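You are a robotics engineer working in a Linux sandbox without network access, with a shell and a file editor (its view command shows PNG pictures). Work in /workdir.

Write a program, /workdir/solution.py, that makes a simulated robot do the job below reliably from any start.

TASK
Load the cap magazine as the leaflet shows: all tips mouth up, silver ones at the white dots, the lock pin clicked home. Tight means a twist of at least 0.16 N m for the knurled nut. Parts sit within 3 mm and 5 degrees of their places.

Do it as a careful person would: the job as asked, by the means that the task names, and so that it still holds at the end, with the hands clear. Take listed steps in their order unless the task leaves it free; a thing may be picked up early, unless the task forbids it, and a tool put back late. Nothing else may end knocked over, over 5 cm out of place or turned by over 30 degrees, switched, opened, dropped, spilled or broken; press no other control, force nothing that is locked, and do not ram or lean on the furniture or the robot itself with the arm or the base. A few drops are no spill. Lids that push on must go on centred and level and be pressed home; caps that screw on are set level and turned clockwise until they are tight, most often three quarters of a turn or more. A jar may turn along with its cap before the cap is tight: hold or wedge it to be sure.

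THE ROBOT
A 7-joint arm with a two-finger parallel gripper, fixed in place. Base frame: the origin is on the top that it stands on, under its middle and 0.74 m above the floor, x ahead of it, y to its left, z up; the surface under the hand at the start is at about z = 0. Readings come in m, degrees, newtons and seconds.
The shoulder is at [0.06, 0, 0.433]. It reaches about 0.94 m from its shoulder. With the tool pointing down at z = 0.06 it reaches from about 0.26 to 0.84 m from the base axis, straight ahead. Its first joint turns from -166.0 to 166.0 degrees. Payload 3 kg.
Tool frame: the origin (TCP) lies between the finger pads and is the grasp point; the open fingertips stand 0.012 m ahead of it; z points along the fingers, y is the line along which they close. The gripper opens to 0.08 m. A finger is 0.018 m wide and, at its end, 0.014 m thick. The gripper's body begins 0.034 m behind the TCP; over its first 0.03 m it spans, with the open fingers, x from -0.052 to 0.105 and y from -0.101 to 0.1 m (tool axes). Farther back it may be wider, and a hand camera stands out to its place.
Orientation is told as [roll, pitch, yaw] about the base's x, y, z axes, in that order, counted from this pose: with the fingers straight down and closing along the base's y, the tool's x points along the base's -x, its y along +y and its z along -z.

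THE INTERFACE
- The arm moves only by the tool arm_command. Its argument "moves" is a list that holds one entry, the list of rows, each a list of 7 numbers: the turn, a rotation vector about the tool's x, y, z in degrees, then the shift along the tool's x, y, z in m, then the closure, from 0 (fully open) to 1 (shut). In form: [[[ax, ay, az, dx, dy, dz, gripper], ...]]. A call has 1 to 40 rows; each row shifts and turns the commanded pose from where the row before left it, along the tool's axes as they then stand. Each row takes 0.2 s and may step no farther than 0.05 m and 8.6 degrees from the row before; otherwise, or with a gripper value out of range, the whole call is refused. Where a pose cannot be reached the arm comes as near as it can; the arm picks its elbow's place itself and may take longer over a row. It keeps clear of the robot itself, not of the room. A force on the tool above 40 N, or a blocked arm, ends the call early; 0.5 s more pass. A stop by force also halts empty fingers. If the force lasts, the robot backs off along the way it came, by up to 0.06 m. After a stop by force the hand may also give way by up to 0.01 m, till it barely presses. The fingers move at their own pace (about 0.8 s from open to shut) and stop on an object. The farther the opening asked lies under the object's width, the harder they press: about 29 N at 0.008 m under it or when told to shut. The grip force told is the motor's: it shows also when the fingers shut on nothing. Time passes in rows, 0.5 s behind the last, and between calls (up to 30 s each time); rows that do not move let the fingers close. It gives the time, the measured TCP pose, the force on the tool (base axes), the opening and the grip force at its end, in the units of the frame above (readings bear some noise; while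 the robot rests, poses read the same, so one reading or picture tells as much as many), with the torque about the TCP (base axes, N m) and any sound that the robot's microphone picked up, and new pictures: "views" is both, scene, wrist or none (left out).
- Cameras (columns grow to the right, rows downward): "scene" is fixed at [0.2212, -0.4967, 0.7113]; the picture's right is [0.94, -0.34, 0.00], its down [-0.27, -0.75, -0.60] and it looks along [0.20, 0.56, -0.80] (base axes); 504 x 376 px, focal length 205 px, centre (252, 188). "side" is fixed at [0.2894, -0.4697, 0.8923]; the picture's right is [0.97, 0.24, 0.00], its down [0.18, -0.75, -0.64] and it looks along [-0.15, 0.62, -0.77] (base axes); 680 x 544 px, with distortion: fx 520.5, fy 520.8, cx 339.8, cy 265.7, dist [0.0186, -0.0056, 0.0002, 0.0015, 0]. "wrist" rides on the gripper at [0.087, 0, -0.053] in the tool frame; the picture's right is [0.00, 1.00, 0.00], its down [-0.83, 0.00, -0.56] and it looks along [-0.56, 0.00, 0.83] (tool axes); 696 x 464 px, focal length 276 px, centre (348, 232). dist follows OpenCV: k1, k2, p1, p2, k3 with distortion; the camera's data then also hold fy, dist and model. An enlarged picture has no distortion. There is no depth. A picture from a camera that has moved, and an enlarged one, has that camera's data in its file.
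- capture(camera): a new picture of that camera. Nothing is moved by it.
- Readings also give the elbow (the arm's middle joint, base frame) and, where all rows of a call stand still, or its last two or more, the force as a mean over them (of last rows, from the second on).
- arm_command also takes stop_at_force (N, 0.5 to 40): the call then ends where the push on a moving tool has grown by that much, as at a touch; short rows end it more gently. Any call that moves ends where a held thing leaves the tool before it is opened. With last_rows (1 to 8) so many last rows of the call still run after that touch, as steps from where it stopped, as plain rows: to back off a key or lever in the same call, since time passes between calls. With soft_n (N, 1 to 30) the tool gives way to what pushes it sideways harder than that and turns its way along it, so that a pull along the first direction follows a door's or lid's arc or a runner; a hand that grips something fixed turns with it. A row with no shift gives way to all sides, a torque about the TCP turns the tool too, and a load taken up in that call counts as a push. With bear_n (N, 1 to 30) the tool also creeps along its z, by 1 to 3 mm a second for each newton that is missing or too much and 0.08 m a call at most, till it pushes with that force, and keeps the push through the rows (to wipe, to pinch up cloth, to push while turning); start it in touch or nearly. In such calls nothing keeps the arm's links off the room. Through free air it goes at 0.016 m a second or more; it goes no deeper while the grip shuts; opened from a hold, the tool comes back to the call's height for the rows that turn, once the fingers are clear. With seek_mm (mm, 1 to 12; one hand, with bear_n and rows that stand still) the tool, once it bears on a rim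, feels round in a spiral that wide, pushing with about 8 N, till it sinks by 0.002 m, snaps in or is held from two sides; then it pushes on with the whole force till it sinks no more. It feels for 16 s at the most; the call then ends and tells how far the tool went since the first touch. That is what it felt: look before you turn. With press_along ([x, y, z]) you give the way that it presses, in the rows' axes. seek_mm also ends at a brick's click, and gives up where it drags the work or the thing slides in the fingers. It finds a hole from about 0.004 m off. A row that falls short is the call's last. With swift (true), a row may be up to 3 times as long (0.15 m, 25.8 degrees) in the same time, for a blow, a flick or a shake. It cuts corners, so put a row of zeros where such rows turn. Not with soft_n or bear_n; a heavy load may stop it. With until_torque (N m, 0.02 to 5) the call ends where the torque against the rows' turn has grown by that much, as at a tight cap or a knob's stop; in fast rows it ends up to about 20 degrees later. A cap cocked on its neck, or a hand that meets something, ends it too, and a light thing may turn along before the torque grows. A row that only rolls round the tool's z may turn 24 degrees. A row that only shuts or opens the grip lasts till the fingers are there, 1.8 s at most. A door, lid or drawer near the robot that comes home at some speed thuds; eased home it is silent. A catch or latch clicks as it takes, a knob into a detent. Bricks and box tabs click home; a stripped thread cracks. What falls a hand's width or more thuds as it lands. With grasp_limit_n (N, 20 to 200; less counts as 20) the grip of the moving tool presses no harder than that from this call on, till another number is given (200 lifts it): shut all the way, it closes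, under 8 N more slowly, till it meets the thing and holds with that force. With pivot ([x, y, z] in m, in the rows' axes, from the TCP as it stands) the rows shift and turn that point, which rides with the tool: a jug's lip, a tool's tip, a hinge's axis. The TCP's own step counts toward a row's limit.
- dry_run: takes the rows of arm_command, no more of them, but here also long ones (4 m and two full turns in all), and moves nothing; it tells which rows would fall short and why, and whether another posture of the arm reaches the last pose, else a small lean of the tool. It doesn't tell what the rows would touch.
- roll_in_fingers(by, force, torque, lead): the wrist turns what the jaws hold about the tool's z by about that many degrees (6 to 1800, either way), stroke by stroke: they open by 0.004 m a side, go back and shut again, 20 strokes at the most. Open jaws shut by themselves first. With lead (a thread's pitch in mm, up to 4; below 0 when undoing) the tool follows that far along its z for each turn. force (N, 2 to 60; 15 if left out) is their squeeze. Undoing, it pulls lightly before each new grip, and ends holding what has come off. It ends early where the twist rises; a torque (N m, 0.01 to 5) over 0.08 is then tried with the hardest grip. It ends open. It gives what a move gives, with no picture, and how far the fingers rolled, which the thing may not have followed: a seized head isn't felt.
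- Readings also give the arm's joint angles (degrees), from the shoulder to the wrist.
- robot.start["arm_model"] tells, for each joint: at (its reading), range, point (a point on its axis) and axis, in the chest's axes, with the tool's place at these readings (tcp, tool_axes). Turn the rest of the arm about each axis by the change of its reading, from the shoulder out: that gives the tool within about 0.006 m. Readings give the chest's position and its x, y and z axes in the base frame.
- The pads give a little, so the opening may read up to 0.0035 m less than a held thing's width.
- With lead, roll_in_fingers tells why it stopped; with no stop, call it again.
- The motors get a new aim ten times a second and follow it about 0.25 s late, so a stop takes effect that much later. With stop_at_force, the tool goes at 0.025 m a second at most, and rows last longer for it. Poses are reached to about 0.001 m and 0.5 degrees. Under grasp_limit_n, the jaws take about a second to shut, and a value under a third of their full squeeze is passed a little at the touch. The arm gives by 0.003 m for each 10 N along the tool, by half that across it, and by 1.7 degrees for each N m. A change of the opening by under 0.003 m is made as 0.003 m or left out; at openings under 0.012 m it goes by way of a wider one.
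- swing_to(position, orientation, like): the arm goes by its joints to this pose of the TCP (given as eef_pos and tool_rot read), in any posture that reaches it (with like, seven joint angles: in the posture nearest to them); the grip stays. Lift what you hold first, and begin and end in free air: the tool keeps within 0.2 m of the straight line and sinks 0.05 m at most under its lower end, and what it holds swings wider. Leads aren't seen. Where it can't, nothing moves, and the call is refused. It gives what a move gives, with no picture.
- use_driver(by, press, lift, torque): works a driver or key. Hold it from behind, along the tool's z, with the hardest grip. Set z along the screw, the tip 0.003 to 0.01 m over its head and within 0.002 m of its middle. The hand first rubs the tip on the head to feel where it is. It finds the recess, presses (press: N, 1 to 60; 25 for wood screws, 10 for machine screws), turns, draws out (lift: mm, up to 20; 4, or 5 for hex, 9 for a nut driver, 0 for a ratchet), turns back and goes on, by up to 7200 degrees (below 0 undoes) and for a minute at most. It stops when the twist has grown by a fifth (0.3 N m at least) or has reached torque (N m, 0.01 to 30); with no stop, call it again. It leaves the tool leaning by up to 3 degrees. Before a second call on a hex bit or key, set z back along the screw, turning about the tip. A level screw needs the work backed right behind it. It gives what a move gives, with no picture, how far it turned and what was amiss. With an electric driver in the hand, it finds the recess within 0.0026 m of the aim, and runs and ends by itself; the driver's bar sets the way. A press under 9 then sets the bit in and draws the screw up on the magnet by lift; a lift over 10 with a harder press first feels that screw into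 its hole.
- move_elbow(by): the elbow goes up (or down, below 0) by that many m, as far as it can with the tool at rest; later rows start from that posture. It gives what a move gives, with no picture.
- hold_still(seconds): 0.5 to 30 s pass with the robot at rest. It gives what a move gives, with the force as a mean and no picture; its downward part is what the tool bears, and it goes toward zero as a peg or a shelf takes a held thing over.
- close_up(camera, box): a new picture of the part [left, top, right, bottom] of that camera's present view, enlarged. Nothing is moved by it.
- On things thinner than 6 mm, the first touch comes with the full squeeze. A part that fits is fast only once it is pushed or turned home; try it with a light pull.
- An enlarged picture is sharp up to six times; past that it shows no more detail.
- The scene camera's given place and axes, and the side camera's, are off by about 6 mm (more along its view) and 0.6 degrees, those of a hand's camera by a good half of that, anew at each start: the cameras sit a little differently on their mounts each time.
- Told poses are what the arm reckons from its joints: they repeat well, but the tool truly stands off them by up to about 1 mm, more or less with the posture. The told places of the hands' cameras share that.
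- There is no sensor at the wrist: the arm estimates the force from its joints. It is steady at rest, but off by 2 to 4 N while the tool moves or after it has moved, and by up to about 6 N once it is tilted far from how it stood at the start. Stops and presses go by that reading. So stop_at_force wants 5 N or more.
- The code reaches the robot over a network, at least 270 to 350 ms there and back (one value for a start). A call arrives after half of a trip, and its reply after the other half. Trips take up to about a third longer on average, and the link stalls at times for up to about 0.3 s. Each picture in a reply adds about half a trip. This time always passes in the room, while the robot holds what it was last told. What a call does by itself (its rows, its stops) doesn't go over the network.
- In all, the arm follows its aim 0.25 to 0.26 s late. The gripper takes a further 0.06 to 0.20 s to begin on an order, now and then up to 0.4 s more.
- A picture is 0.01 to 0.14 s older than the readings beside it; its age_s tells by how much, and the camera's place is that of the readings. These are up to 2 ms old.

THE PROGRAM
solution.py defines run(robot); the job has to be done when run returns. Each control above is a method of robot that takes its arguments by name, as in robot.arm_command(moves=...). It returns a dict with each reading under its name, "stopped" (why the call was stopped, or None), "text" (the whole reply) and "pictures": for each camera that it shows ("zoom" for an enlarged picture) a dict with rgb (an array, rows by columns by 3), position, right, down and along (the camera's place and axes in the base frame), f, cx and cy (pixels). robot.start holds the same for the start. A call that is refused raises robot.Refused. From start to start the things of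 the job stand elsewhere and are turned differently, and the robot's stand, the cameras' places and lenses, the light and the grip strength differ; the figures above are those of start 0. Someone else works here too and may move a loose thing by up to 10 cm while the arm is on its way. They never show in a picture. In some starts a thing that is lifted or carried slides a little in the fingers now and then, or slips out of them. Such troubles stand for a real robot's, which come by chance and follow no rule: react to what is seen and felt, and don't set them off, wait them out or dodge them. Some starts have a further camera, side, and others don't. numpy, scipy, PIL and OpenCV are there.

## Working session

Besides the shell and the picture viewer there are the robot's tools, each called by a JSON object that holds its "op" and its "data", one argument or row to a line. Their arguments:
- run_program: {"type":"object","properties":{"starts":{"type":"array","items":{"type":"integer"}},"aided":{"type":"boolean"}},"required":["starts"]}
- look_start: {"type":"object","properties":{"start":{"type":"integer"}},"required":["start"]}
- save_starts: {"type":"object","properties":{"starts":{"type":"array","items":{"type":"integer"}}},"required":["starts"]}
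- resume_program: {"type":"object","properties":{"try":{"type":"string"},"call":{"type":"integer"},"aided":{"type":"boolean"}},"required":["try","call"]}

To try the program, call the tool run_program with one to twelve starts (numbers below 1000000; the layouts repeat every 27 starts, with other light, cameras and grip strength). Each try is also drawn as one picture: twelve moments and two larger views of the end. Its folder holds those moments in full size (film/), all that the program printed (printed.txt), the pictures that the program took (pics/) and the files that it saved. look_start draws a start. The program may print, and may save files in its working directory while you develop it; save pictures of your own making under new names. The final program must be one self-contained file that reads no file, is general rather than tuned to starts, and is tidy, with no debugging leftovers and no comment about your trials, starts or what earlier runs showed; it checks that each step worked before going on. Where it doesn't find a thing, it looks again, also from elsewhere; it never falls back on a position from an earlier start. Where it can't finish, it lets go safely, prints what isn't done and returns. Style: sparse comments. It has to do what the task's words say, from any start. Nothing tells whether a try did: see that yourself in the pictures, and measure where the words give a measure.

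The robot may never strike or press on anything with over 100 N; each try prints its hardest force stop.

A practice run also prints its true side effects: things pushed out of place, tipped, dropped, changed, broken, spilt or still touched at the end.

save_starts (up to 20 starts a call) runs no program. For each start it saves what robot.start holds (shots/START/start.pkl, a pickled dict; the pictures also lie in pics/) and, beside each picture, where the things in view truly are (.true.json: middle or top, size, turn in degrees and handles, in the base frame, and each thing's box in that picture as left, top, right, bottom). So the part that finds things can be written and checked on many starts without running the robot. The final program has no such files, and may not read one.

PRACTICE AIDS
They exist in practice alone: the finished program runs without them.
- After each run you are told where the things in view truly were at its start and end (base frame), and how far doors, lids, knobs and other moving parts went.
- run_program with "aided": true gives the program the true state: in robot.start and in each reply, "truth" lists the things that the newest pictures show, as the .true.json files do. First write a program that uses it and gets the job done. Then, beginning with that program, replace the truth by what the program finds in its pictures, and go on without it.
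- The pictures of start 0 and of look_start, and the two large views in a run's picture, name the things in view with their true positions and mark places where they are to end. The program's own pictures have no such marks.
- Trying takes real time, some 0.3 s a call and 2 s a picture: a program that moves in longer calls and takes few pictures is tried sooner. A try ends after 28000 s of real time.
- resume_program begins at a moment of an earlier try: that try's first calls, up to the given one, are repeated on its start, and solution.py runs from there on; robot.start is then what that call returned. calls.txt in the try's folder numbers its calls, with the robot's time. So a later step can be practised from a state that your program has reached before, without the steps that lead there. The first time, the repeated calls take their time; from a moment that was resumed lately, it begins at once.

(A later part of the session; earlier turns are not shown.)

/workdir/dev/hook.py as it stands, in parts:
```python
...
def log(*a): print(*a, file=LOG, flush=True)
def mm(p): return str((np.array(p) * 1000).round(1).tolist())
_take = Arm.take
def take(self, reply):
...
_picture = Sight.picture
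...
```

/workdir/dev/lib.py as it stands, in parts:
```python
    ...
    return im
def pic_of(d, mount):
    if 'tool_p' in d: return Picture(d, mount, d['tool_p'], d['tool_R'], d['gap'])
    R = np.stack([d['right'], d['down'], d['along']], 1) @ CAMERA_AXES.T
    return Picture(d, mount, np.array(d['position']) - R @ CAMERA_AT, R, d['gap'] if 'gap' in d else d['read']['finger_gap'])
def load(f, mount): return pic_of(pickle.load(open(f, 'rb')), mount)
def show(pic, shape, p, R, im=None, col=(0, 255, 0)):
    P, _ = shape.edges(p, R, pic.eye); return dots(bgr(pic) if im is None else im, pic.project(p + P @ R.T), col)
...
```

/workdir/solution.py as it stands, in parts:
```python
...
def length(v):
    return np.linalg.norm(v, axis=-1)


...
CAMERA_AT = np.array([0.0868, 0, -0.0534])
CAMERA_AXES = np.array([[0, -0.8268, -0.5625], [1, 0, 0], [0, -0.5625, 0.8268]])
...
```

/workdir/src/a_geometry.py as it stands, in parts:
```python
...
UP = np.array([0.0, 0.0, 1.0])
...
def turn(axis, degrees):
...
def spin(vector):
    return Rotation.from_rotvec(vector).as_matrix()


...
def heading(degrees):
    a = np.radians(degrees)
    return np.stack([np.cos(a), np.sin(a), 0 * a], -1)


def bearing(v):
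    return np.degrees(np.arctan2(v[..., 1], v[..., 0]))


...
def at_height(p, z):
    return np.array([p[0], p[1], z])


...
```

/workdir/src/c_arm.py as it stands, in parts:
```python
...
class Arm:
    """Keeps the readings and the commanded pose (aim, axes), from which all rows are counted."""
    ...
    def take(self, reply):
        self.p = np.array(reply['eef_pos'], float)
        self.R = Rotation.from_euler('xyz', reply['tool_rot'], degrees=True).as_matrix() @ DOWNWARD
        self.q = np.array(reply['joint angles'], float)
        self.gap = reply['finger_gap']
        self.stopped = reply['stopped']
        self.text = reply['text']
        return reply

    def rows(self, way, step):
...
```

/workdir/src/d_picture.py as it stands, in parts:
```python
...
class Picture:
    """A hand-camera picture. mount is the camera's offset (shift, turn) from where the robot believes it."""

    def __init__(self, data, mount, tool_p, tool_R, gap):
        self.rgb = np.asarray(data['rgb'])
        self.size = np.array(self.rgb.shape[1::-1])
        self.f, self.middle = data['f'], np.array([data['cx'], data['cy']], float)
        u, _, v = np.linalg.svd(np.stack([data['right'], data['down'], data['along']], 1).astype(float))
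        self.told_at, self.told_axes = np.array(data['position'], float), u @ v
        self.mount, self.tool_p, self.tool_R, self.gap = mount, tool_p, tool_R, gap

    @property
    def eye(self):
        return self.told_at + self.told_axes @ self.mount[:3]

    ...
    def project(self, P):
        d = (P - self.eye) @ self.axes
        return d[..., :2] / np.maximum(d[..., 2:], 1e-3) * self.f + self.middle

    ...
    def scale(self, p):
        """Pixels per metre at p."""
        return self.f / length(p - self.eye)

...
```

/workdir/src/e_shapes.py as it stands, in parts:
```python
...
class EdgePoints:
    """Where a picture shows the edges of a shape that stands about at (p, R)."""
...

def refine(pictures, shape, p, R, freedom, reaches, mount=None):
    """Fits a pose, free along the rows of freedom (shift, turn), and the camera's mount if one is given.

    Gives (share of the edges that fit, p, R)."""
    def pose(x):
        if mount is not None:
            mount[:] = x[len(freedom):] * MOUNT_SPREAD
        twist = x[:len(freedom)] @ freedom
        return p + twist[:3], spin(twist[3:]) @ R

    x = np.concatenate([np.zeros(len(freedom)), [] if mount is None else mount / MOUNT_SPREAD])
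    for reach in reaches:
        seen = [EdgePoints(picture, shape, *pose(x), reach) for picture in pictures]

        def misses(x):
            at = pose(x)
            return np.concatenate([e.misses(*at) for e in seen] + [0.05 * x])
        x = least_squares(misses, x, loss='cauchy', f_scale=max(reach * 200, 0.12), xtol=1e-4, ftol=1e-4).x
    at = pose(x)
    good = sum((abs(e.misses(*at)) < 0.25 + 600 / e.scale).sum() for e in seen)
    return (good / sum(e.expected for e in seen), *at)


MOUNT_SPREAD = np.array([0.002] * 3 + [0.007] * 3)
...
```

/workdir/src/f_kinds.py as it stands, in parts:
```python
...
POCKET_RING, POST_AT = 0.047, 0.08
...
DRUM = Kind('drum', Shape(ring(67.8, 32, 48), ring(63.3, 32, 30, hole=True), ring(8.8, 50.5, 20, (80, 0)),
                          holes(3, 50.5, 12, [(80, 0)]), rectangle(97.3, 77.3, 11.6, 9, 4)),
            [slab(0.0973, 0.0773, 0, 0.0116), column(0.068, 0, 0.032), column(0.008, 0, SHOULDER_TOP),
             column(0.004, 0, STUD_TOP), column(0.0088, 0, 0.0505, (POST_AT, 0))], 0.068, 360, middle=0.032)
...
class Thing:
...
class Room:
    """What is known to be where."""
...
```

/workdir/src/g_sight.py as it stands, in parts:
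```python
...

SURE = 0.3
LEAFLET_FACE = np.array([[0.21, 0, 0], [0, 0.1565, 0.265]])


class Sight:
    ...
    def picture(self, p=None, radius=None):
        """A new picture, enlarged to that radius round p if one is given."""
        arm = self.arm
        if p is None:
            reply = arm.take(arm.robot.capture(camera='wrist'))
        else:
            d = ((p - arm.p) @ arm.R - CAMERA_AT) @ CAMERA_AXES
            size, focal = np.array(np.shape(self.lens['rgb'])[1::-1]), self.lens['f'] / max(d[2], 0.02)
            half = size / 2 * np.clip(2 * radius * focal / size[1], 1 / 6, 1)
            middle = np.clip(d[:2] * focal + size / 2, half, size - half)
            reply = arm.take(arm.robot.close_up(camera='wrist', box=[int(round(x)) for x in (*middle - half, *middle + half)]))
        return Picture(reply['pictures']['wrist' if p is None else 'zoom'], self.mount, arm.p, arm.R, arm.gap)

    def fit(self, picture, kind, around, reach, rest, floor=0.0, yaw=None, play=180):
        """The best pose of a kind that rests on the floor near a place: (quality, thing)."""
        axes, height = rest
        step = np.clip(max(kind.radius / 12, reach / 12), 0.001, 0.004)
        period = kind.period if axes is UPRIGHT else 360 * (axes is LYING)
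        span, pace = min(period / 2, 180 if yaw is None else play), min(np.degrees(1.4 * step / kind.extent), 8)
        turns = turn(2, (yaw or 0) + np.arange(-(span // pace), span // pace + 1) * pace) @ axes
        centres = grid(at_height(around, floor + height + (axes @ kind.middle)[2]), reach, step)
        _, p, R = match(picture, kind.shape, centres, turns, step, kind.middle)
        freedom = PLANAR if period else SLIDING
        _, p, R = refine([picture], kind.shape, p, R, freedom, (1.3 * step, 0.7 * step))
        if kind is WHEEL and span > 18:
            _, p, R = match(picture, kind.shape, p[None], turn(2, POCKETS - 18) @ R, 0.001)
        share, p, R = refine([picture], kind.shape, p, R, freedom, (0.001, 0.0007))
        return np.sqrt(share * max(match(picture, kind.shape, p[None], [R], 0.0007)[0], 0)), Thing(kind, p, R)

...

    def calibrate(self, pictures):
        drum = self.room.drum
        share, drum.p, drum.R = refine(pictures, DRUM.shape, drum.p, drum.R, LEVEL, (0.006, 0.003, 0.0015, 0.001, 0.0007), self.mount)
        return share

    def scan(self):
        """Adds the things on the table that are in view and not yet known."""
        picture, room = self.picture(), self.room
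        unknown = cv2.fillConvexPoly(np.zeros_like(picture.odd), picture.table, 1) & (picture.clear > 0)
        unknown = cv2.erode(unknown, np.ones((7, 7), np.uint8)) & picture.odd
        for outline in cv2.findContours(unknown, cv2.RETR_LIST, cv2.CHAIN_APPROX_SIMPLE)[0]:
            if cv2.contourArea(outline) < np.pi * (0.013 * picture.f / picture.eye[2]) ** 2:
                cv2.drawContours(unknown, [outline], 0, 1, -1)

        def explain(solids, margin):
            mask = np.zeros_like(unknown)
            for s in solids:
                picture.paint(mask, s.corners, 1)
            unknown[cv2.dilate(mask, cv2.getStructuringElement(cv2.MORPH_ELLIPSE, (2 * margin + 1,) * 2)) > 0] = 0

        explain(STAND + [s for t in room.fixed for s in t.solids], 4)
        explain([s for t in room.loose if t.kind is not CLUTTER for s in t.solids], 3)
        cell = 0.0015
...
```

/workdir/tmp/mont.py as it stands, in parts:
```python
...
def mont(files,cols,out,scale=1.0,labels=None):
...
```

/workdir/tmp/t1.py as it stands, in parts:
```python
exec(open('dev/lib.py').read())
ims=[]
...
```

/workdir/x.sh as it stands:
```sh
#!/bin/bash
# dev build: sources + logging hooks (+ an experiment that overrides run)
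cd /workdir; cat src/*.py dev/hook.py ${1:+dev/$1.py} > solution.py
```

{"op": "run_program", "data": {
  "starts": [1],
  "aided": true
}}

```text
start 1: the program crashed; ended at 5 s after 4 calls; force stops 0; side effects: none; picture: runs/023_start1/film.png
truly, at the start (base frame, m): pocket wheel middle [0.405, 0.374, 0.013], turned 170.0 degrees; copper tip middle [0.559, 0.486, 0.012], turned -95.0 degrees; copper tip middle [0.485, 0.487, 0.012], turned 52.0 degrees; copper tip middle [0.573, 0.352, 0.012], turned -121.0 degrees; copper tip middle [0.744, 0.39, 0.016], turned -171.0 degrees; copper tip middle [0.583, 0.416, 0.012], turned -8.0 degrees; copper tip middle [0.75, 0.351, 0.016], turned -171.0 degrees; silver tip middle [0.16, -0.073, 0.012], turned 50.0 degrees; silver tip middle [0.208, -0.028, 0.016], turned -124.0 degrees; silver tip middle [0.246, -0.25, 0.012], turned -111.0 degrees; silver tip middle [0.242, -0.05, 0.016], turned -124.0 degrees; drum cover middle [0.298, 0.071, 0.009], turned 150.0 degrees; knurled nut middle [0.665, 0.25, 0.008], turned -55.0 degrees; lock pin middle [0.373, -0.102, 0.008], turned -104.0 degrees; pin block middle [0.417, -0.021, 0.011], turned -135.0 degrees; leaflet middle [0.671, -0.069, 0.133], turned -124.0 degrees
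truly, at the end (base frame, m): pocket wheel middle [0.405, 0.374, 0.013], turned 170.0 degrees; copper tip middle [0.559, 0.486, 0.012], turned -95.0 degrees; copper tip middle [0.485, 0.487, 0.012], turned 52.0 degrees; copper tip middle [0.573, 0.352, 0.012], turned -121.0 degrees; copper tip middle [0.744, 0.39, 0.016], turned -171.0 degrees; copper tip middle [0.583, 0.416, 0.012], turned -8.0 degrees; copper tip middle [0.75, 0.351, 0.016], turned -171.0 degrees; silver tip middle [0.16, -0.073, 0.012], turned 50.0 degrees; silver tip middle [0.208, -0.028, 0.016], turned -124.0 degrees; silver tip middle [0.246, -0.25, 0.012], turned -111.0 degrees; silver tip middle [0.242, -0.05, 0.016], turned -124.0 degrees; drum cover middle [0.298, 0.071, 0.009], turned 150.0 degrees; knurled nut middle [0.665, 0.25, 0.008], turned -55.0 degrees; lock pin middle [0.373, -0.102, 0.008], turned -104.0 degrees
Traceback (most recent call last):
  File "solution.py", line 1126, in run
    job.look_round(); job.calibrate(); log('mount', job.sight.mount * [1000, 1000, 1000, 57.3, 57.3, 57.3], 'drum', mm(job.room.drum.p), job.room.drum.yaw)
    ~~~~~~~~~~~~~~^^
  File "solution.py", line 1111, in g
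    try: r = f(self, *a, **k)
             ~^^^^^^^^^^^^^^^
  File "solution.py", line 1024, in look_round
    picture = sight.picture()
  File "solution.py", line 1088, in picture
    pic = _picture(self, p, radius); pic.n = self.arm.n; pic.truth = getattr(self.arm, 'truth', None)
  File "solution.py", line 751, in picture
    reply = arm.take(arm.robot.capture(camera='wrist'))
  File "solution.py", line 1074, in take
    _take(self, reply); self.n = getattr(self, 'n', -1) + 1; self.t = reply['time_s']; self.F = reply['wrist_force']
    ~~~~~^^^^^^^^^^^^^
  File "solution.py", line 304, in take
    self.p = np.array(reply['eef_pos'], float)
                      ~~~~~^^^^^^^^^^^
KeyError: 'eef_pos'
```

```bash
cd /workdir && python3 - <<'E'
s=open('src/d_picture.py').read()
s=s.replace('def __init__(self, data, mount, tool_p, tool_R, gap):','def __init__(self, data, mount, gap):')
s=s.replace('''        self.mount, self.tool_p, self.tool_R, self.gap = mount, tool_p, tool_R, gap
''','''        self.mount, self.gap = mount, gap
        self.tool_R = self.told_axes @ CAMERA_AXES.T
        self.tool_p = self.told_at - self.tool_R @ CAMERA_AT
''')
open('src/d_picture.py','w').write(s)
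s=open('src/g_sight.py').read()
a=s.index("        arm = self.arm\n        if p is None:"); b=s.index("    def fit(")
s=s[:a]+'''        arm = self.arm
        if p is None:
            return Picture(arm.robot.capture(camera='wrist')['pictures']['wrist'], self.mount, arm.gap)
        d = ((p - arm.p) @ arm.R - CAMERA_AT) @ CAMERA_AXES
        size, focal = np.array(np.shape(self.lens['rgb'])[1::-1]), self.lens['f'] / max(d[2], 0.02)
        half = size / 2 * np.clip(2 * radius * focal / size[1], 1 / 6, 1)
        middle = np.clip(d[:2] * focal + size / 2, half, size - half)
        box = [int(round(x)) for x in (*middle - half, *middle + half)]
        return Picture(arm.robot.close_up(camera='wrist', box=box)['pictures']['zoom'], self.mount, arm.gap)

'''+s[b:]
open('src/g_sight.py','w').write(s)
s=open('src/c_arm.py').read()
s=s.replace('''        self.text = reply['text']
        return reply
''','''        self.text = reply['text']
''')
open('src/c_arm.py','w').write(s)
s=open('dev/lib.py').read()
a=s.index('def pic_of'); b=s.index('def load')
s=s[:a]+'''def pic_of(d, mount=None):
    if 'jpg' in d: d = dict(d, rgb=cv2.imdecode(d['jpg'], 1)[..., ::-1].copy())
    p = Picture(d, d['mount'] if mount is None else mount, d['gap'] if 'gap' in d else d['read']['finger_gap']); p.truth = d.get('truth'); p.n = d.get('n'); p.at = d.get('at'); return p
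def folder(r): return sorted(glob.glob(f'/workdir/runs/{r}*'))[-1]
def shots(r):
    out = {}
    with open(folder(r) + '/shots.pkl', 'rb') as f:
        while True:
            try: d = pickle.load(f); out[d['n']] = d
            except EOFError: return out
'''+s[b:]
open('dev/lib.py','w').write(s)
s=open('dev/hook.py').read()
s=s.replace("    pic = _picture(self, p, radius); pic.n = self.arm.n; pic.truth = getattr(self.arm, 'truth', None)\n","""    pic = _picture(self, p, radius); self.arm.n += 1; pic.n = self.arm.n; pic.truth = TRUTH.get('last')
    if length(pic.tool_p - self.arm.p) > 0.0008: log('  picture pose differs', mm((pic.tool_p - self.arm.p) @ self.arm.R))
""")
s=s.replace("    return reply\nArm.take","Arm.take")
s+='''
class Spy:
    def __init__(self, robot): self.r = robot
    def __getattr__(self, name):
        f = getattr(self.r, name)
        if name not in ('capture', 'close_up'): return f
        def g(**k):
            reply = f(**k); TRUTH['last'] = reply.get('truth'); return reply
        return g
_init = Arm.__init__
Arm.__init__ = lambda self, robot: _init(self, Spy(robot))
'''
open('dev/hook.py','w').write(s)
E
./x.sh s1; python3 -m pyflakes solution.py 2>&1 | head
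```

```text
python3.13: No module named pyflakes
```

{"op": "run_program", "data": {
  "starts": [39],
  "aided": true
}}

```text
start 39: the program ran to its end; ended at 115 s after 143 calls; force stops 0; side effects: none; picture: runs/024_start39/film.png
truly, at the start (base frame, m): pocket wheel middle [0.063, 0.444, 0.013], turned 157.0 degrees; copper tip middle [0.022, 0.551, 0.012], turned 9.0 degrees; copper tip middle [0.097, 0.561, 0.012], turned -118.0 degrees; copper tip middle [0.181, 0.545, 0.012], turned -180.0 degrees; copper tip middle [0.26, 0.64, 0.016], turned -90.0 degrees; copper tip middle [0.3, 0.6, 0.016], turned -90.0 degrees; copper tip middle [0.393, 0.67, 0.012], turned 133.0 degrees; silver tip middle [0.24, 0.0, 0.016], turned -90.0 degrees; silver tip middle [0.339, -0.136, 0.012], turned -37.0 degrees; silver tip middle [0.349, 0.083, 0.012], turned 31.0 degrees; drum cover middle [0.223, 0.113, 0.009], turned -161.0 degrees; knurled nut middle [0.236, 0.723, 0.008], turned 55.0 degrees; lock pin middle [0.422, 0.121, 0.008], turned -157.0 degrees; leaflet middle [0.487, 0.403, 0.133], turned -83.0 degrees; pin block middle [0.36, 0.13, 0.011], turned -90.0 degrees
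truly, at the end (base frame, m): pocket wheel middle [0.063, 0.444, 0.013], turned 157.0 degrees; copper tip middle [0.022, 0.551, 0.012], turned 9.0 degrees; copper tip middle [0.097, 0.561, 0.012], turned -118.0 degrees; copper tip middle [0.181, 0.545, 0.012], turned -180.0 degrees; copper tip middle [0.26, 0.64, 0.016], turned -90.0 degrees; copper tip middle [0.3, 0.6, 0.016], turned -90.0 degrees; copper tip middle [0.393, 0.67, 0.012], turned 133.0 degrees; silver tip middle [0.18, -0.022, 0.012], turned 56.0 degrees; silver tip middle [0.24, 0.0, 0.016], turned -90.0 degrees; silver tip middle [0.339, -0.136, 0.012], turned -37.0 degrees; silver tip middle [0.349, 0.083, 0.012], turned 31.0 degrees; drum cover middle [0.223, 0.113, 0.009], turned -161.0 degrees; knurled nut middle [0.236, 0.723, 0.008], turned 55.0 degrees; lock pin middle [0.422, 0.121, 0.008], turned -157.0 degrees; coated tip block middle [0.26, -0.02, 0.008], turned -90.0 degrees; pin block middle [0.36, 0.13, 0.011], turned -90.0 degrees
missing [] 74 real 93
```

```bash
cd /workdir && head -120 runs/024_start39/log.txt | cut -c1-200
```

```text
look_round[0] t0.0 real0
  fit[5] drum up q0.68 [280.2, 300.2, 0.0] yaw-90.3 tint [-0.82  3.11  0.14] | drum cover d195.7 yaw-161.0 tilt0 z0.0
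find_wall[5] t4.1 real2 
  -> [ 1.1153 -1.8242  0.    ] 10.7 0.756
find_wall[8] t8.3 real4 
  -> [ 0.7124 -2.0033  0.    ] -0.3 0.722
find_leaflet[8] t8.3 real4 
  -> 0.87 [489.0, 403.6, 0.0] -83.3
find_leaflet[8] t8.3 real4 
  -> 1.11 [489.0, 400.6, 0.0] -83.3
calibrate[8] t8.3 real4
calibrate[27] t34.3 real14 
  -> share 0.87
mount [-11.1168   5.4628 -14.1575  -0.0168   3.9263  -5.5778] drum [275.4, 299.3, 13.2] -83.44814932365549
survey[27] t34.3 real14
scan[29] t39.5 real16
identify[30] t39.5 real17 [84.3, 442.7, 12.0] 
  fit[31] wheel up q0.84 [85.3, 442.1, 0.0] yaw163.0 tint [-0.5   0.46 -0.03] | pocket wheel d22.4 yaw157.0 tilt0 z0.0
  fit[31] cover up q0.50 [84.1, 439.3, 0.0] yaw163.3 tint [-0.51  0.45 -0.03] | pocket wheel d21.7 yaw157.0 tilt0 z0.0
  fit[31] long block up q0.22 [105.4, 459.0, 0.0] yaw25.6 tint [-0.54  0.45 -0.03] | pocket wheel d45.0 yaw157.0 tilt0 z0.0
  fit[31] square block up q0.17 [94.3, 422.6, 0.0] yaw25.6 tint [-0.53  0.45 -0.03] | pocket wheel d37.9 yaw157.0 tilt0 z0.0
  -> wheel
identify[31] t39.5 real18 [280.8, 642.2, 12.0] 
  fit[32] cover up q0.31 [265.3, 661.4, 0.0] yaw95.0 tint [-0.39  0.41 -0.03] | copper tip d22.0 yaw-90.0 tilt0 z0.004
  fit[32] long block up q0.52 [264.4, 639.1, 0.0] yaw-84.0 tint [-0.4   0.42 -0.03] | copper tip d4.5 yaw-90.0 tilt0 z0.004
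  fit[32] square block up q0.53 [288.0, 643.6, 0.0] yaw5.8 tint [-0.41  0.42 -0.04] | copper tip d28.2 yaw-90.0 tilt0 z0.004
  fit[32] pin block up q0.32 [278.1, 624.7, 0.0] yaw6.2 tint [-0.39  0.42 -0.03] | copper tip block d18.7 yaw-90.0 tilt0 z0.0
  -> long block
  fit[33] tip up q0.51 [221.8, 655.7, 4.0] yaw0.0 tint [-0.98  0.44 -0.04] | copper tip d41.3 yaw-90.0 tilt0 z0.004
  fit[33] tip up q0.89 [263.8, 660.1, 4.0] yaw0.0 tint [-0.19  1.53 -0.07] | copper tip d20.5 yaw-90.0 tilt0 z0.004
  fit[33] tip up q0.66 [301.1, 663.5, 4.0] yaw0.0 tint [-1.02  0.43 -0.04] | copper tip d47.3 yaw-90.0 tilt0 z0.004
  fit[33] tip up q0.45 [226.0, 615.7, 4.0] yaw0.0 tint [-0.95  0.44 -0.04] | copper tip block d34.2 yaw-90.0 tilt0 z0.0
  fit[33] tip up q0.54 [265.8, 619.9, 4.0] yaw0.0 tint [-0.99  0.44 -0.04] | copper tip block d5.8 yaw-90.0 tilt0 z0.0
  fit[33] tip up q0.88 [308.7, 623.5, 4.0] yaw0.0 tint [-0.2   1.51 -0.06] | copper tip d25.1 yaw-90.0 tilt0 z0.004
identify[33] t39.5 real19 [582.3, 717.2, 12.0] 
  fit[34] cover up q0.10 [578.9, 746.2, 0.0] yaw-35.3 tint [-0.18  0.43 -0.03] | copper tip d200.9 yaw133.0 tilt0 z0.0
  fit[34] nut up q0.04 [587.7, 707.1, 0.0] yaw0.0 tint [-0.2   0.43 -0.03] | copper tip d198.2 yaw133.0 tilt0 z0.0
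  fit[34] square block up q0.26 [565.0, 716.9, 0.0] yaw11.4 tint [-0.22  0.43 -0.03] | copper tip d178.3 yaw133.0 tilt0 z0.0
  fit[34] pin block up q0.24 [578.3, 704.2, 0.0] yaw12.3 tint [-0.21  0.43 -0.03] | copper tip d188.5 yaw133.0 tilt0 z0.0
  -> nothing
identify[34] t39.5 real20 [358.8, 415.7, 12.0] 
  fit[35] silver tip up q0.23 [368.2, 422.0, 0.0] yaw0.0 tint [ 0.39  0.36 -0.05] | copper tip d190.7 yaw-90.0 tilt0 z0.004
  fit[35] silver tip lying q0.41 [356.3, 414.0, 8.0] yaw5.4 tint [ 0.46  0.4  -0.01] | copper tip d197.3 yaw-90.0 tilt0 z0.004
  fit[35] cover up q0.18 [357.9, 445.3, 0.0] yaw-78.4 tint [ 0.04  0.01 -0.  ] | copper tip d165.2 yaw-90.0 tilt0 z0.004
  fit[35] nut up q0.30 [368.8, 420.3, 0.0] yaw0.0 tint [ 0.43  0.38 -0.01] | copper tip d192.4 yaw-90.0 tilt0 z0.004
  fit[35] pin lying q0.26 [373.9, 408.9, 8.0] yaw95.1 tint [ 0.45  0.39 -0.01] | copper tip d196.3 yaw-90.0 tilt0 z0.004
  fit[35] pin block up q0.39 [357.6, 408.0, 0.0] yaw5.7 tint [ 0.46  0.4  -0.01] | copper tip d200.5 yaw-90.0 tilt0 z0.004
  -> silver tip
identify[35] t39.5 real21 [231.3, 744.2, 12.0] 
  fit[36] silver tip up q0.29 [241.0, 740.3, 0.0] yaw0.0 tint [-1.32  0.4  -0.07] | knurled nut d18.0 yaw55.0 tilt0 z0.0
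  fit[36] silver tip lying q0.35 [223.3, 749.8, 8.0] yaw-51.8 tint [-1.35  0.4  -0.09] | knurled nut d17.2 yaw55.0 tilt0 z0.0
  fit[36] cover up q0.25 [230.2, 742.8, 0.0] yaw18.7 tint [-0.01  0.01 -0.01] | knurled nut d20.7 yaw55.0 tilt0 z0.0
  fit[36] nut up q0.79 [230.1, 743.8, 0.0] yaw0.0 tint [-1.35  0.4  -0.09] | knurled nut d21.6 yaw55.0 tilt0 z0.0
  fit[36] pin lying q0.23 [235.8, 739.4, 8.0] yaw-169.5 tint [-1.35  0.37 -0.09] | knurled nut d17.4 yaw55.0 tilt0 z0.0
  fit[36] pin block up q0.40 [229.6, 741.2, 0.0] yaw-7.8 tint [-1.32  0.3  -0.07] | knurled nut d19.3 yaw55.0 tilt0 z0.0
  -> nut
identify[36] t39.5 real22 [28.8, 543.2, 12.0] 
  fit[37] silver tip up q0.84 [30.5, 544.1, 0.0] yaw0.0 tint [-0.5   1.17 -0.05] | copper tip d11.0 yaw9.0 tilt0 z0.0
  fit[37] silver tip lying q0.68 [42.6, 552.5, 8.0] yaw-148.1 tint [-0.47  0.53 -0.04] | copper tip d10.9 yaw9.0 tilt0 z0.0
  fit[37] pin lying q0.39 [23.4, 540.5, 8.0] yaw31.2 tint [-0.51  0.62 -0.05] | copper tip d10.8 yaw9.0 tilt0 z0.0
  fit[37] pin block up q0.21 [46.7, 539.3, 0.0] yaw30.1 tint [-0.02  0.03 -0.01] | copper tip d27.3 yaw9.0 tilt0 z0.0
  -> copper tip
identify[37] t39.5 real23 [193.8, 553.7, 12.0] 
  fit[38] silver tip up q0.86 [193.1, 555.0, 0.0] yaw0.0 tint [-0.18  1.4  -0.04] | copper tip d15.7 yaw-180.0 tilt0 z0.0
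  fit[38] silver tip lying q0.57 [186.5, 569.4, 8.0] yaw-67.2 tint [-0.26  0.67 -0.03] | copper tip d16.3 yaw-180.0 tilt0 z0.0
  fit[38] pin lying q0.38 [195.5, 547.8, 8.0] yaw111.9 tint [-0.27  1.2  -0.04] | copper tip d15.8 yaw-180.0 tilt0 z0.0
  fit[38] pin block up q0.21 [194.4, 552.6, 0.0] yaw-6.8 tint [-0.11  0.01 -0.02] | copper tip d15.4 yaw-180.0 tilt0 z0.0
  -> copper tip
identify[38] t39.5 real24 [103.8, 561.2, 12.0] 
  fit[39] silver tip up q0.84 [105.7, 562.1, 0.0] yaw0.0 tint [-0.29  1.46 -0.05] | copper tip d8.8 yaw-118.0 tilt0 z0.0
  fit[39] silver tip lying q0.55 [117.9, 572.2, 8.0] yaw-141.9 tint [-0.36  0.59 -0.03] | copper tip d11.1 yaw-118.0 tilt0 z0.0
  fit[39] pin lying q0.37 [99.3, 557.5, 8.0] yaw39.0 tint [-0.41  1.25 -0.05] | copper tip d9.5 yaw-118.0 tilt0 z0.0
  fit[39] pin block up q0.18 [106.0, 559.2, 0.0] yaw-1.4 tint [-0.06  0.04 -0.01] | copper tip d9.2 yaw-118.0 tilt0 z0.0
  -> copper tip
identify[39] t39.5 real25 [379.8, 261.2, 12.0] 
  fit[40] silver tip up q0.35 [383.4, 254.9, 0.0] yaw0.0 tint [ 0.48  0.35 -0.08] | lock pin d139.4 yaw-157.0 tilt90 z0.0
  fit[40] silver tip lying q0.45 [387.0, 264.5, 8.0] yaw-85.8 tint [ 0.47  0.35 -0.08] | lock pin d134.9 yaw-157.0 tilt90 z0.0
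  fit[40] pin lying q0.22 [388.4, 282.7, 8.0] yaw-101.3 tint [ 0.49  0.37 -0.08] | lock pin d156.9 yaw-157.0 tilt90 z0.0
  fit[40] pin block up q0.44 [370.5, 264.1, 0.0] yaw5.9 tint [ 0.44  0.38 -0.08] | lock pin d152.1 yaw-157.0 tilt90 z0.0
  -> silver tip
identify[40] t39.5 real26 [376.8, 288.2, 12.0] 
  fit[41] silver tip up q0.17 [382.6, 289.1, 0.0] yaw0.0 tint [ 0.31  0.82 -0.06] | lock pin d172.6 yaw-157.0 tilt90 z0.0
  fit[41] silver tip lying q0.30 [392.4, 289.8, 8.0] yaw-116.2 tint [ 0.5   0.38 -0.06] | lock pin d161.1 yaw-157.0 tilt90 z0.0
  fit[41] pin lying q0.30 [386.0, 294.7, 8.0] yaw-92.8 tint [ 0.5   0.39 -0.06] | lock pin d168.7 yaw-157.0 tilt90 z0.0
  fit[41] pin block up q0.15 [364.9, 296.8, 0.0] yaw19.7 tint [ 0.32  0.79 -0.03] | lock pin d184.8 yaw-157.0 tilt90 z0.0
  -> nothing
identify[41] t39.5 real27 [372.3, 327.2, 12.0] 
  fit[42] silver tip up q0.19 [366.7, 339.3, 0.0] yaw0.0 tint [ 0.43  0.74 -0.01] | lock pin d225.2 yaw-157.0 tilt90 z0.0
  fit[42] silver tip lying q0.37 [353.2, 331.4, 8.0] yaw23.9 tint [ 0.43  0.74 -0.  ] | lock pin d223.0 yaw-157.0 tilt90 z0.0
  fit[42] pin lying q0.25 [381.2, 328.4, 8.0] yaw96.0 tint [ 0.41  0.76 -0.05] | lock pin d220.3 yaw-157.0 tilt90 z0.0
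  fit[42] pin block up q0.15 [363.7, 311.8, 0.0] yaw30.8 tint [ 0.39  0.8  -0.04] | lock pin d199.5 yaw-157.0 tilt90 z0.0
  -> silver tip
identify[42] t39.5 real27 [367.8, 366.2, 12.0] 
  fit[43] silver tip up q0.22 [374.6, 365.9, 0.0] yaw0.0 tint [0.54 0.38 0.  ] | copper tip d245.7 yaw-90.0 tilt0 z0.004
  fit[43] silver tip lying q0.37 [384.7, 377.4, 8.0] yaw-149.7 tint [0.54 0.38 0.  ] | copper tip d240.7 yaw-90.0 tilt0 z0.004
  fit[43] pin lying q0.25 [380.9, 351.3, 8.0] yaw109.7 tint [0.54 0.38 0.  ] | lock pin d242.8 yaw-157.0 tilt90 z0.0
  fit[43] pin block up q0.16 [376.9, 380.4, 0.0] yaw-39.6 tint [0.53 0.38 0.  ] | copper tip d232.7 yaw-90.0 tilt0 z0.004
  -> silver tip
identify[43] t39.5 real28 [544.8, 712.7, 12.0] 
  fit[44] silver tip up q0.09 [535.3, 708.8, 0.0] yaw0.0 tint [-0.4   0.5  -0.02] | copper tip d147.5 yaw133.0 tilt0 z0.0
  fit[44] silver tip lying q0.22 [551.6, 702.7, 8.0] yaw100.1 tint [-0.39  0.48 -0.03] | copper tip d162.8 yaw133.0 tilt0 z0.0
  fit[44] pin lying q0.21 [548.2, 721.5, 8.0] yaw-79.1 tint [-0.4   0.48 -0.03] | copper tip d162.6 yaw133.0 tilt0 z0.0
  -> nothing
identify[44] t39.5 real29 [156.3, 168.2, 12.0] 
  fit[45] silver tip up q0.09 [164.6, 176.8, 0.0] yaw0.0 tint [-0.66 -0.05  0.  ] | drum cover d86.5 yaw-161.0 tilt0 z0.0
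  fit[45] silver tip lying q0.28 [177.3, 162.1, 8.0] yaw-173.6 tint [-1.08  0.23 -0.04] | drum cover d75.5 yaw-161.0 tilt0 z0.0
  fit[45] pin lying q0.20 [176.0, 161.9, 8.0] yaw-174.1 tint [-1.08  0.23 -0.03] | drum cover d73.7 yaw-161.0 tilt0 z0.0
  -> nothing
identify[45] t39.5 real30 [174.3, 168.2, 12.0] 
  fit[46] silver tip up q0.10 [178.4, 179.0, 0.0] yaw0.0 tint [-0.24  0.01 -0.  ] | drum cover d79.7 yaw-161.0 tilt0 z0.0
  fit[46] silver tip lying q0.58 [173.0, 162.5, 8.0] yaw2.1 tint [-1.12  0.25 -0.03] | drum cover d62.2 yaw-161.0 tilt0 z0.0
  fit[46] pin lying q0.36 [177.2, 162.0, 8.0] yaw5.8 tint [-1.12  0.25 -0.03] | drum cover d62.1 yaw-161.0 tilt0 z0.0
  -> nothing
identify[46] t39.5 real31 [241.8, 172.7, 12.0] 
  fit[47] silver tip up q0.07 [240.8, 188.4, 0.0] yaw0.0 tint [ 0.09  0.28 -0.02] | drum cover d77.4 yaw-161.0 tilt0 z0.0
  fit[47] silver tip lying q0.30 [254.4, 189.0, 8.0] yaw-126.9 tint [ 0.1   0.28 -0.02] | drum cover d69.7 yaw-161.0 tilt0 z0.0
  fit[47] pin lying q0.18 [242.7, 174.2, 8.0] yaw49.2 tint [ 0.1   0.28 -0.02] | drum cover d72.7 yaw-161.0 tilt0 z0.0
  -> silver tip
identify[47] t39.5 real32 [229.8, 405.2, 12.0] 
  fit[48] silver tip up q0.36 [233.5, 404.9, 0.0] yaw0.0 tint [ 0.33  0.33 -0.1 ] | copper tip d149.6 yaw-180.0 tilt0 z0.0
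```

```bash
cd /workdir && python3 - <<'E'
s=open('src/e_shapes.py').read()
a=s.index('def refine(')
s=s[:a]+'''def refine(picture, shape, p, R, freedom, reaches):
    """Fits a pose that is free along the rows of freedom (shift, turn): (share of the edges that fit, p, R)."""
    def pose(x):
        twist = x @ freedom
        return p + twist[:3], spin(twist[3:]) @ R

    x = np.zeros(len(freedom))
    for reach in reaches:
        edges = EdgePoints(picture, shape, *pose(x), reach)
        slopes = np.stack([edges.misses(*pose(x + d)) - edges.misses(*pose(x - d)) for d in 0.05 * np.eye(len(x))], 1) / 0.1
        for _ in range(8):
            misses = edges.misses(*pose(x))
            weighted = slopes.T / (1 + (misses / max(250 * reach, 0.15)) ** 2)
            x = x - np.linalg.solve(weighted @ slopes + 0.03 * np.eye(len(x)), weighted @ misses + 0.03 * x)
    return ((abs(edges.misses(*pose(x))) < 0.25 + 600 / edges.scale).sum() / edges.expected, *pose(x))


ANY_WAY = np.diag([0.002] * 3 + [0.03] * 3)
SLIDING, PLANAR, LEVEL = ANY_WAY[:2], ANY_WAY[[0, 1, 5]], ANY_WAY[[0, 1, 2, 5]]


'''
open('src/e_shapes.py','w').write(s)
s=open('src/g_sight.py').read()
s=s.replace('refine([picture],','refine(picture,')
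a=s.index('    def calibrate('); b=s.index('    def scan(')
s=s[:a]+'''    def calibrate(self, pictures):
        """Fits the camera's mount and the drum's pose to pictures of the drum; gives how many of them served."""
        drum, sightings = self.room.drum, []
        marks = np.vstack([0.066 * heading(np.arange(0, 360, 60)) + 0.032 * UP, [POST_AT, 0, 0.05]])
        for picture in pictures:
            quality, seen = self.fit(picture, DRUM, drum.p, 0.016, DRUM.rests[0], yaw=drum.yaw, play=4)
            share, p, R = refine(picture, DRUM.shape, seen.p, seen.R, ANY_WAY, (0.003, 0.002, 0.001, 0.0007))
            if share > 0.5:
                sightings.append((picture, picture.project(p + marks @ R.T), 0.0004 + 0.002 * length(picture.eye - p)))

        def misses(x):
            self.mount[:] = x[:6] * MOUNT_SPREAD
            places = at_height(drum.p, 0) + x[6:9] * [0.03, 0.03, 0.0004] + marks @ turn(2, drum.yaw + 4 * x[9]).T
            return np.concatenate([(picture.project(places) - uv).ravel() / picture.scale(drum.p) / spread
                                   for picture, uv, spread in sightings] + [x])

        x = least_squares(misses, np.zeros(10), loss='soft_l1').x
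        misses(x)
        drum.p, drum.R = at_height(drum.p, 0) + x[6:9] * [0.03, 0.03, 0], turn(2, drum.yaw + 4 * x[9])
        return len(sightings)

'''+s[b:]
s=s.replace("SURE = 0.3\n","SURE = 0.3\nMOUNT_SPREAD = np.array([0.002, 0.002, 0.003, 0.006, 0.006, 0.006])\n")
open('src/g_sight.py','w').write(s)
E
cat >> dev/lib.py <<'E'
class FakeArm:
    class robot: start = dict(pictures=dict(wrist=dict(f=275.9, rgb=np.zeros((464, 696, 3)))))
def offline(): return Sight(FakeArm(), Room())
E
cat > tmp/t1.py <<'E'
exec(open('dev/lib.py').read())
S=shots('024'); s=offline()
ns=[n for n in S if n<=27 and S[n]['at'] is not None]; print(ns)
pics=[pic_of(S[n],s.mount) for n in ns]
s.room.drum=Thing(DRUM,np.array([.2802,.3002,0]),turn(2,-90.3))
t=time.time(); print(s.calibrate(pics),time.time()-t, s.mount*[1000,1000,1000,57.3,57.3,57.3], s.room.drum.p, s.room.drum.yaw)
ims=[]
for p in pics:
    sh,P,R=refine(p,DRUM.shape,s.room.drum.p,s.room.drum.R,LEVEL,(.002,.001,.0007)); print(p.n,round(sh,2),P*1000,bearing(R[:,0]))
    ims.append(show(p,DRUM.shape,s.room.drum.p,s.room.drum.R))
mont(ims,3,'tmp/a.png',0.75)
E
python3 tmp/t1.py
```

```text
[5, 11, 14, 17, 21, 24, 27]
7 0.37905144691467285 [-0.5981 -2.5708 -3.5567 -0.0125  0.1627 -0.162 ] [0.2754 0.2998 0.    ] -90.07246556846542
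5 0.75 [275.2771 300.7185  -2.1108] -90.23385507396839
11 0.96 [275.4225 299.9176  -0.3336] -89.89581135852161
14 0.93 [275.432 299.633  -0.022] -90.13154764772254
17 0.86 [275.3307 299.9526  -0.1404] -90.21266063054301
21 0.88 [275.3778 299.7246  -0.1231] -90.06500469264228
24 0.93 [275.6969 299.7275  -0.0592] -89.98761807005347
27 0.89 [274.7692 299.8152   0.1585] -90.03176624130064
```

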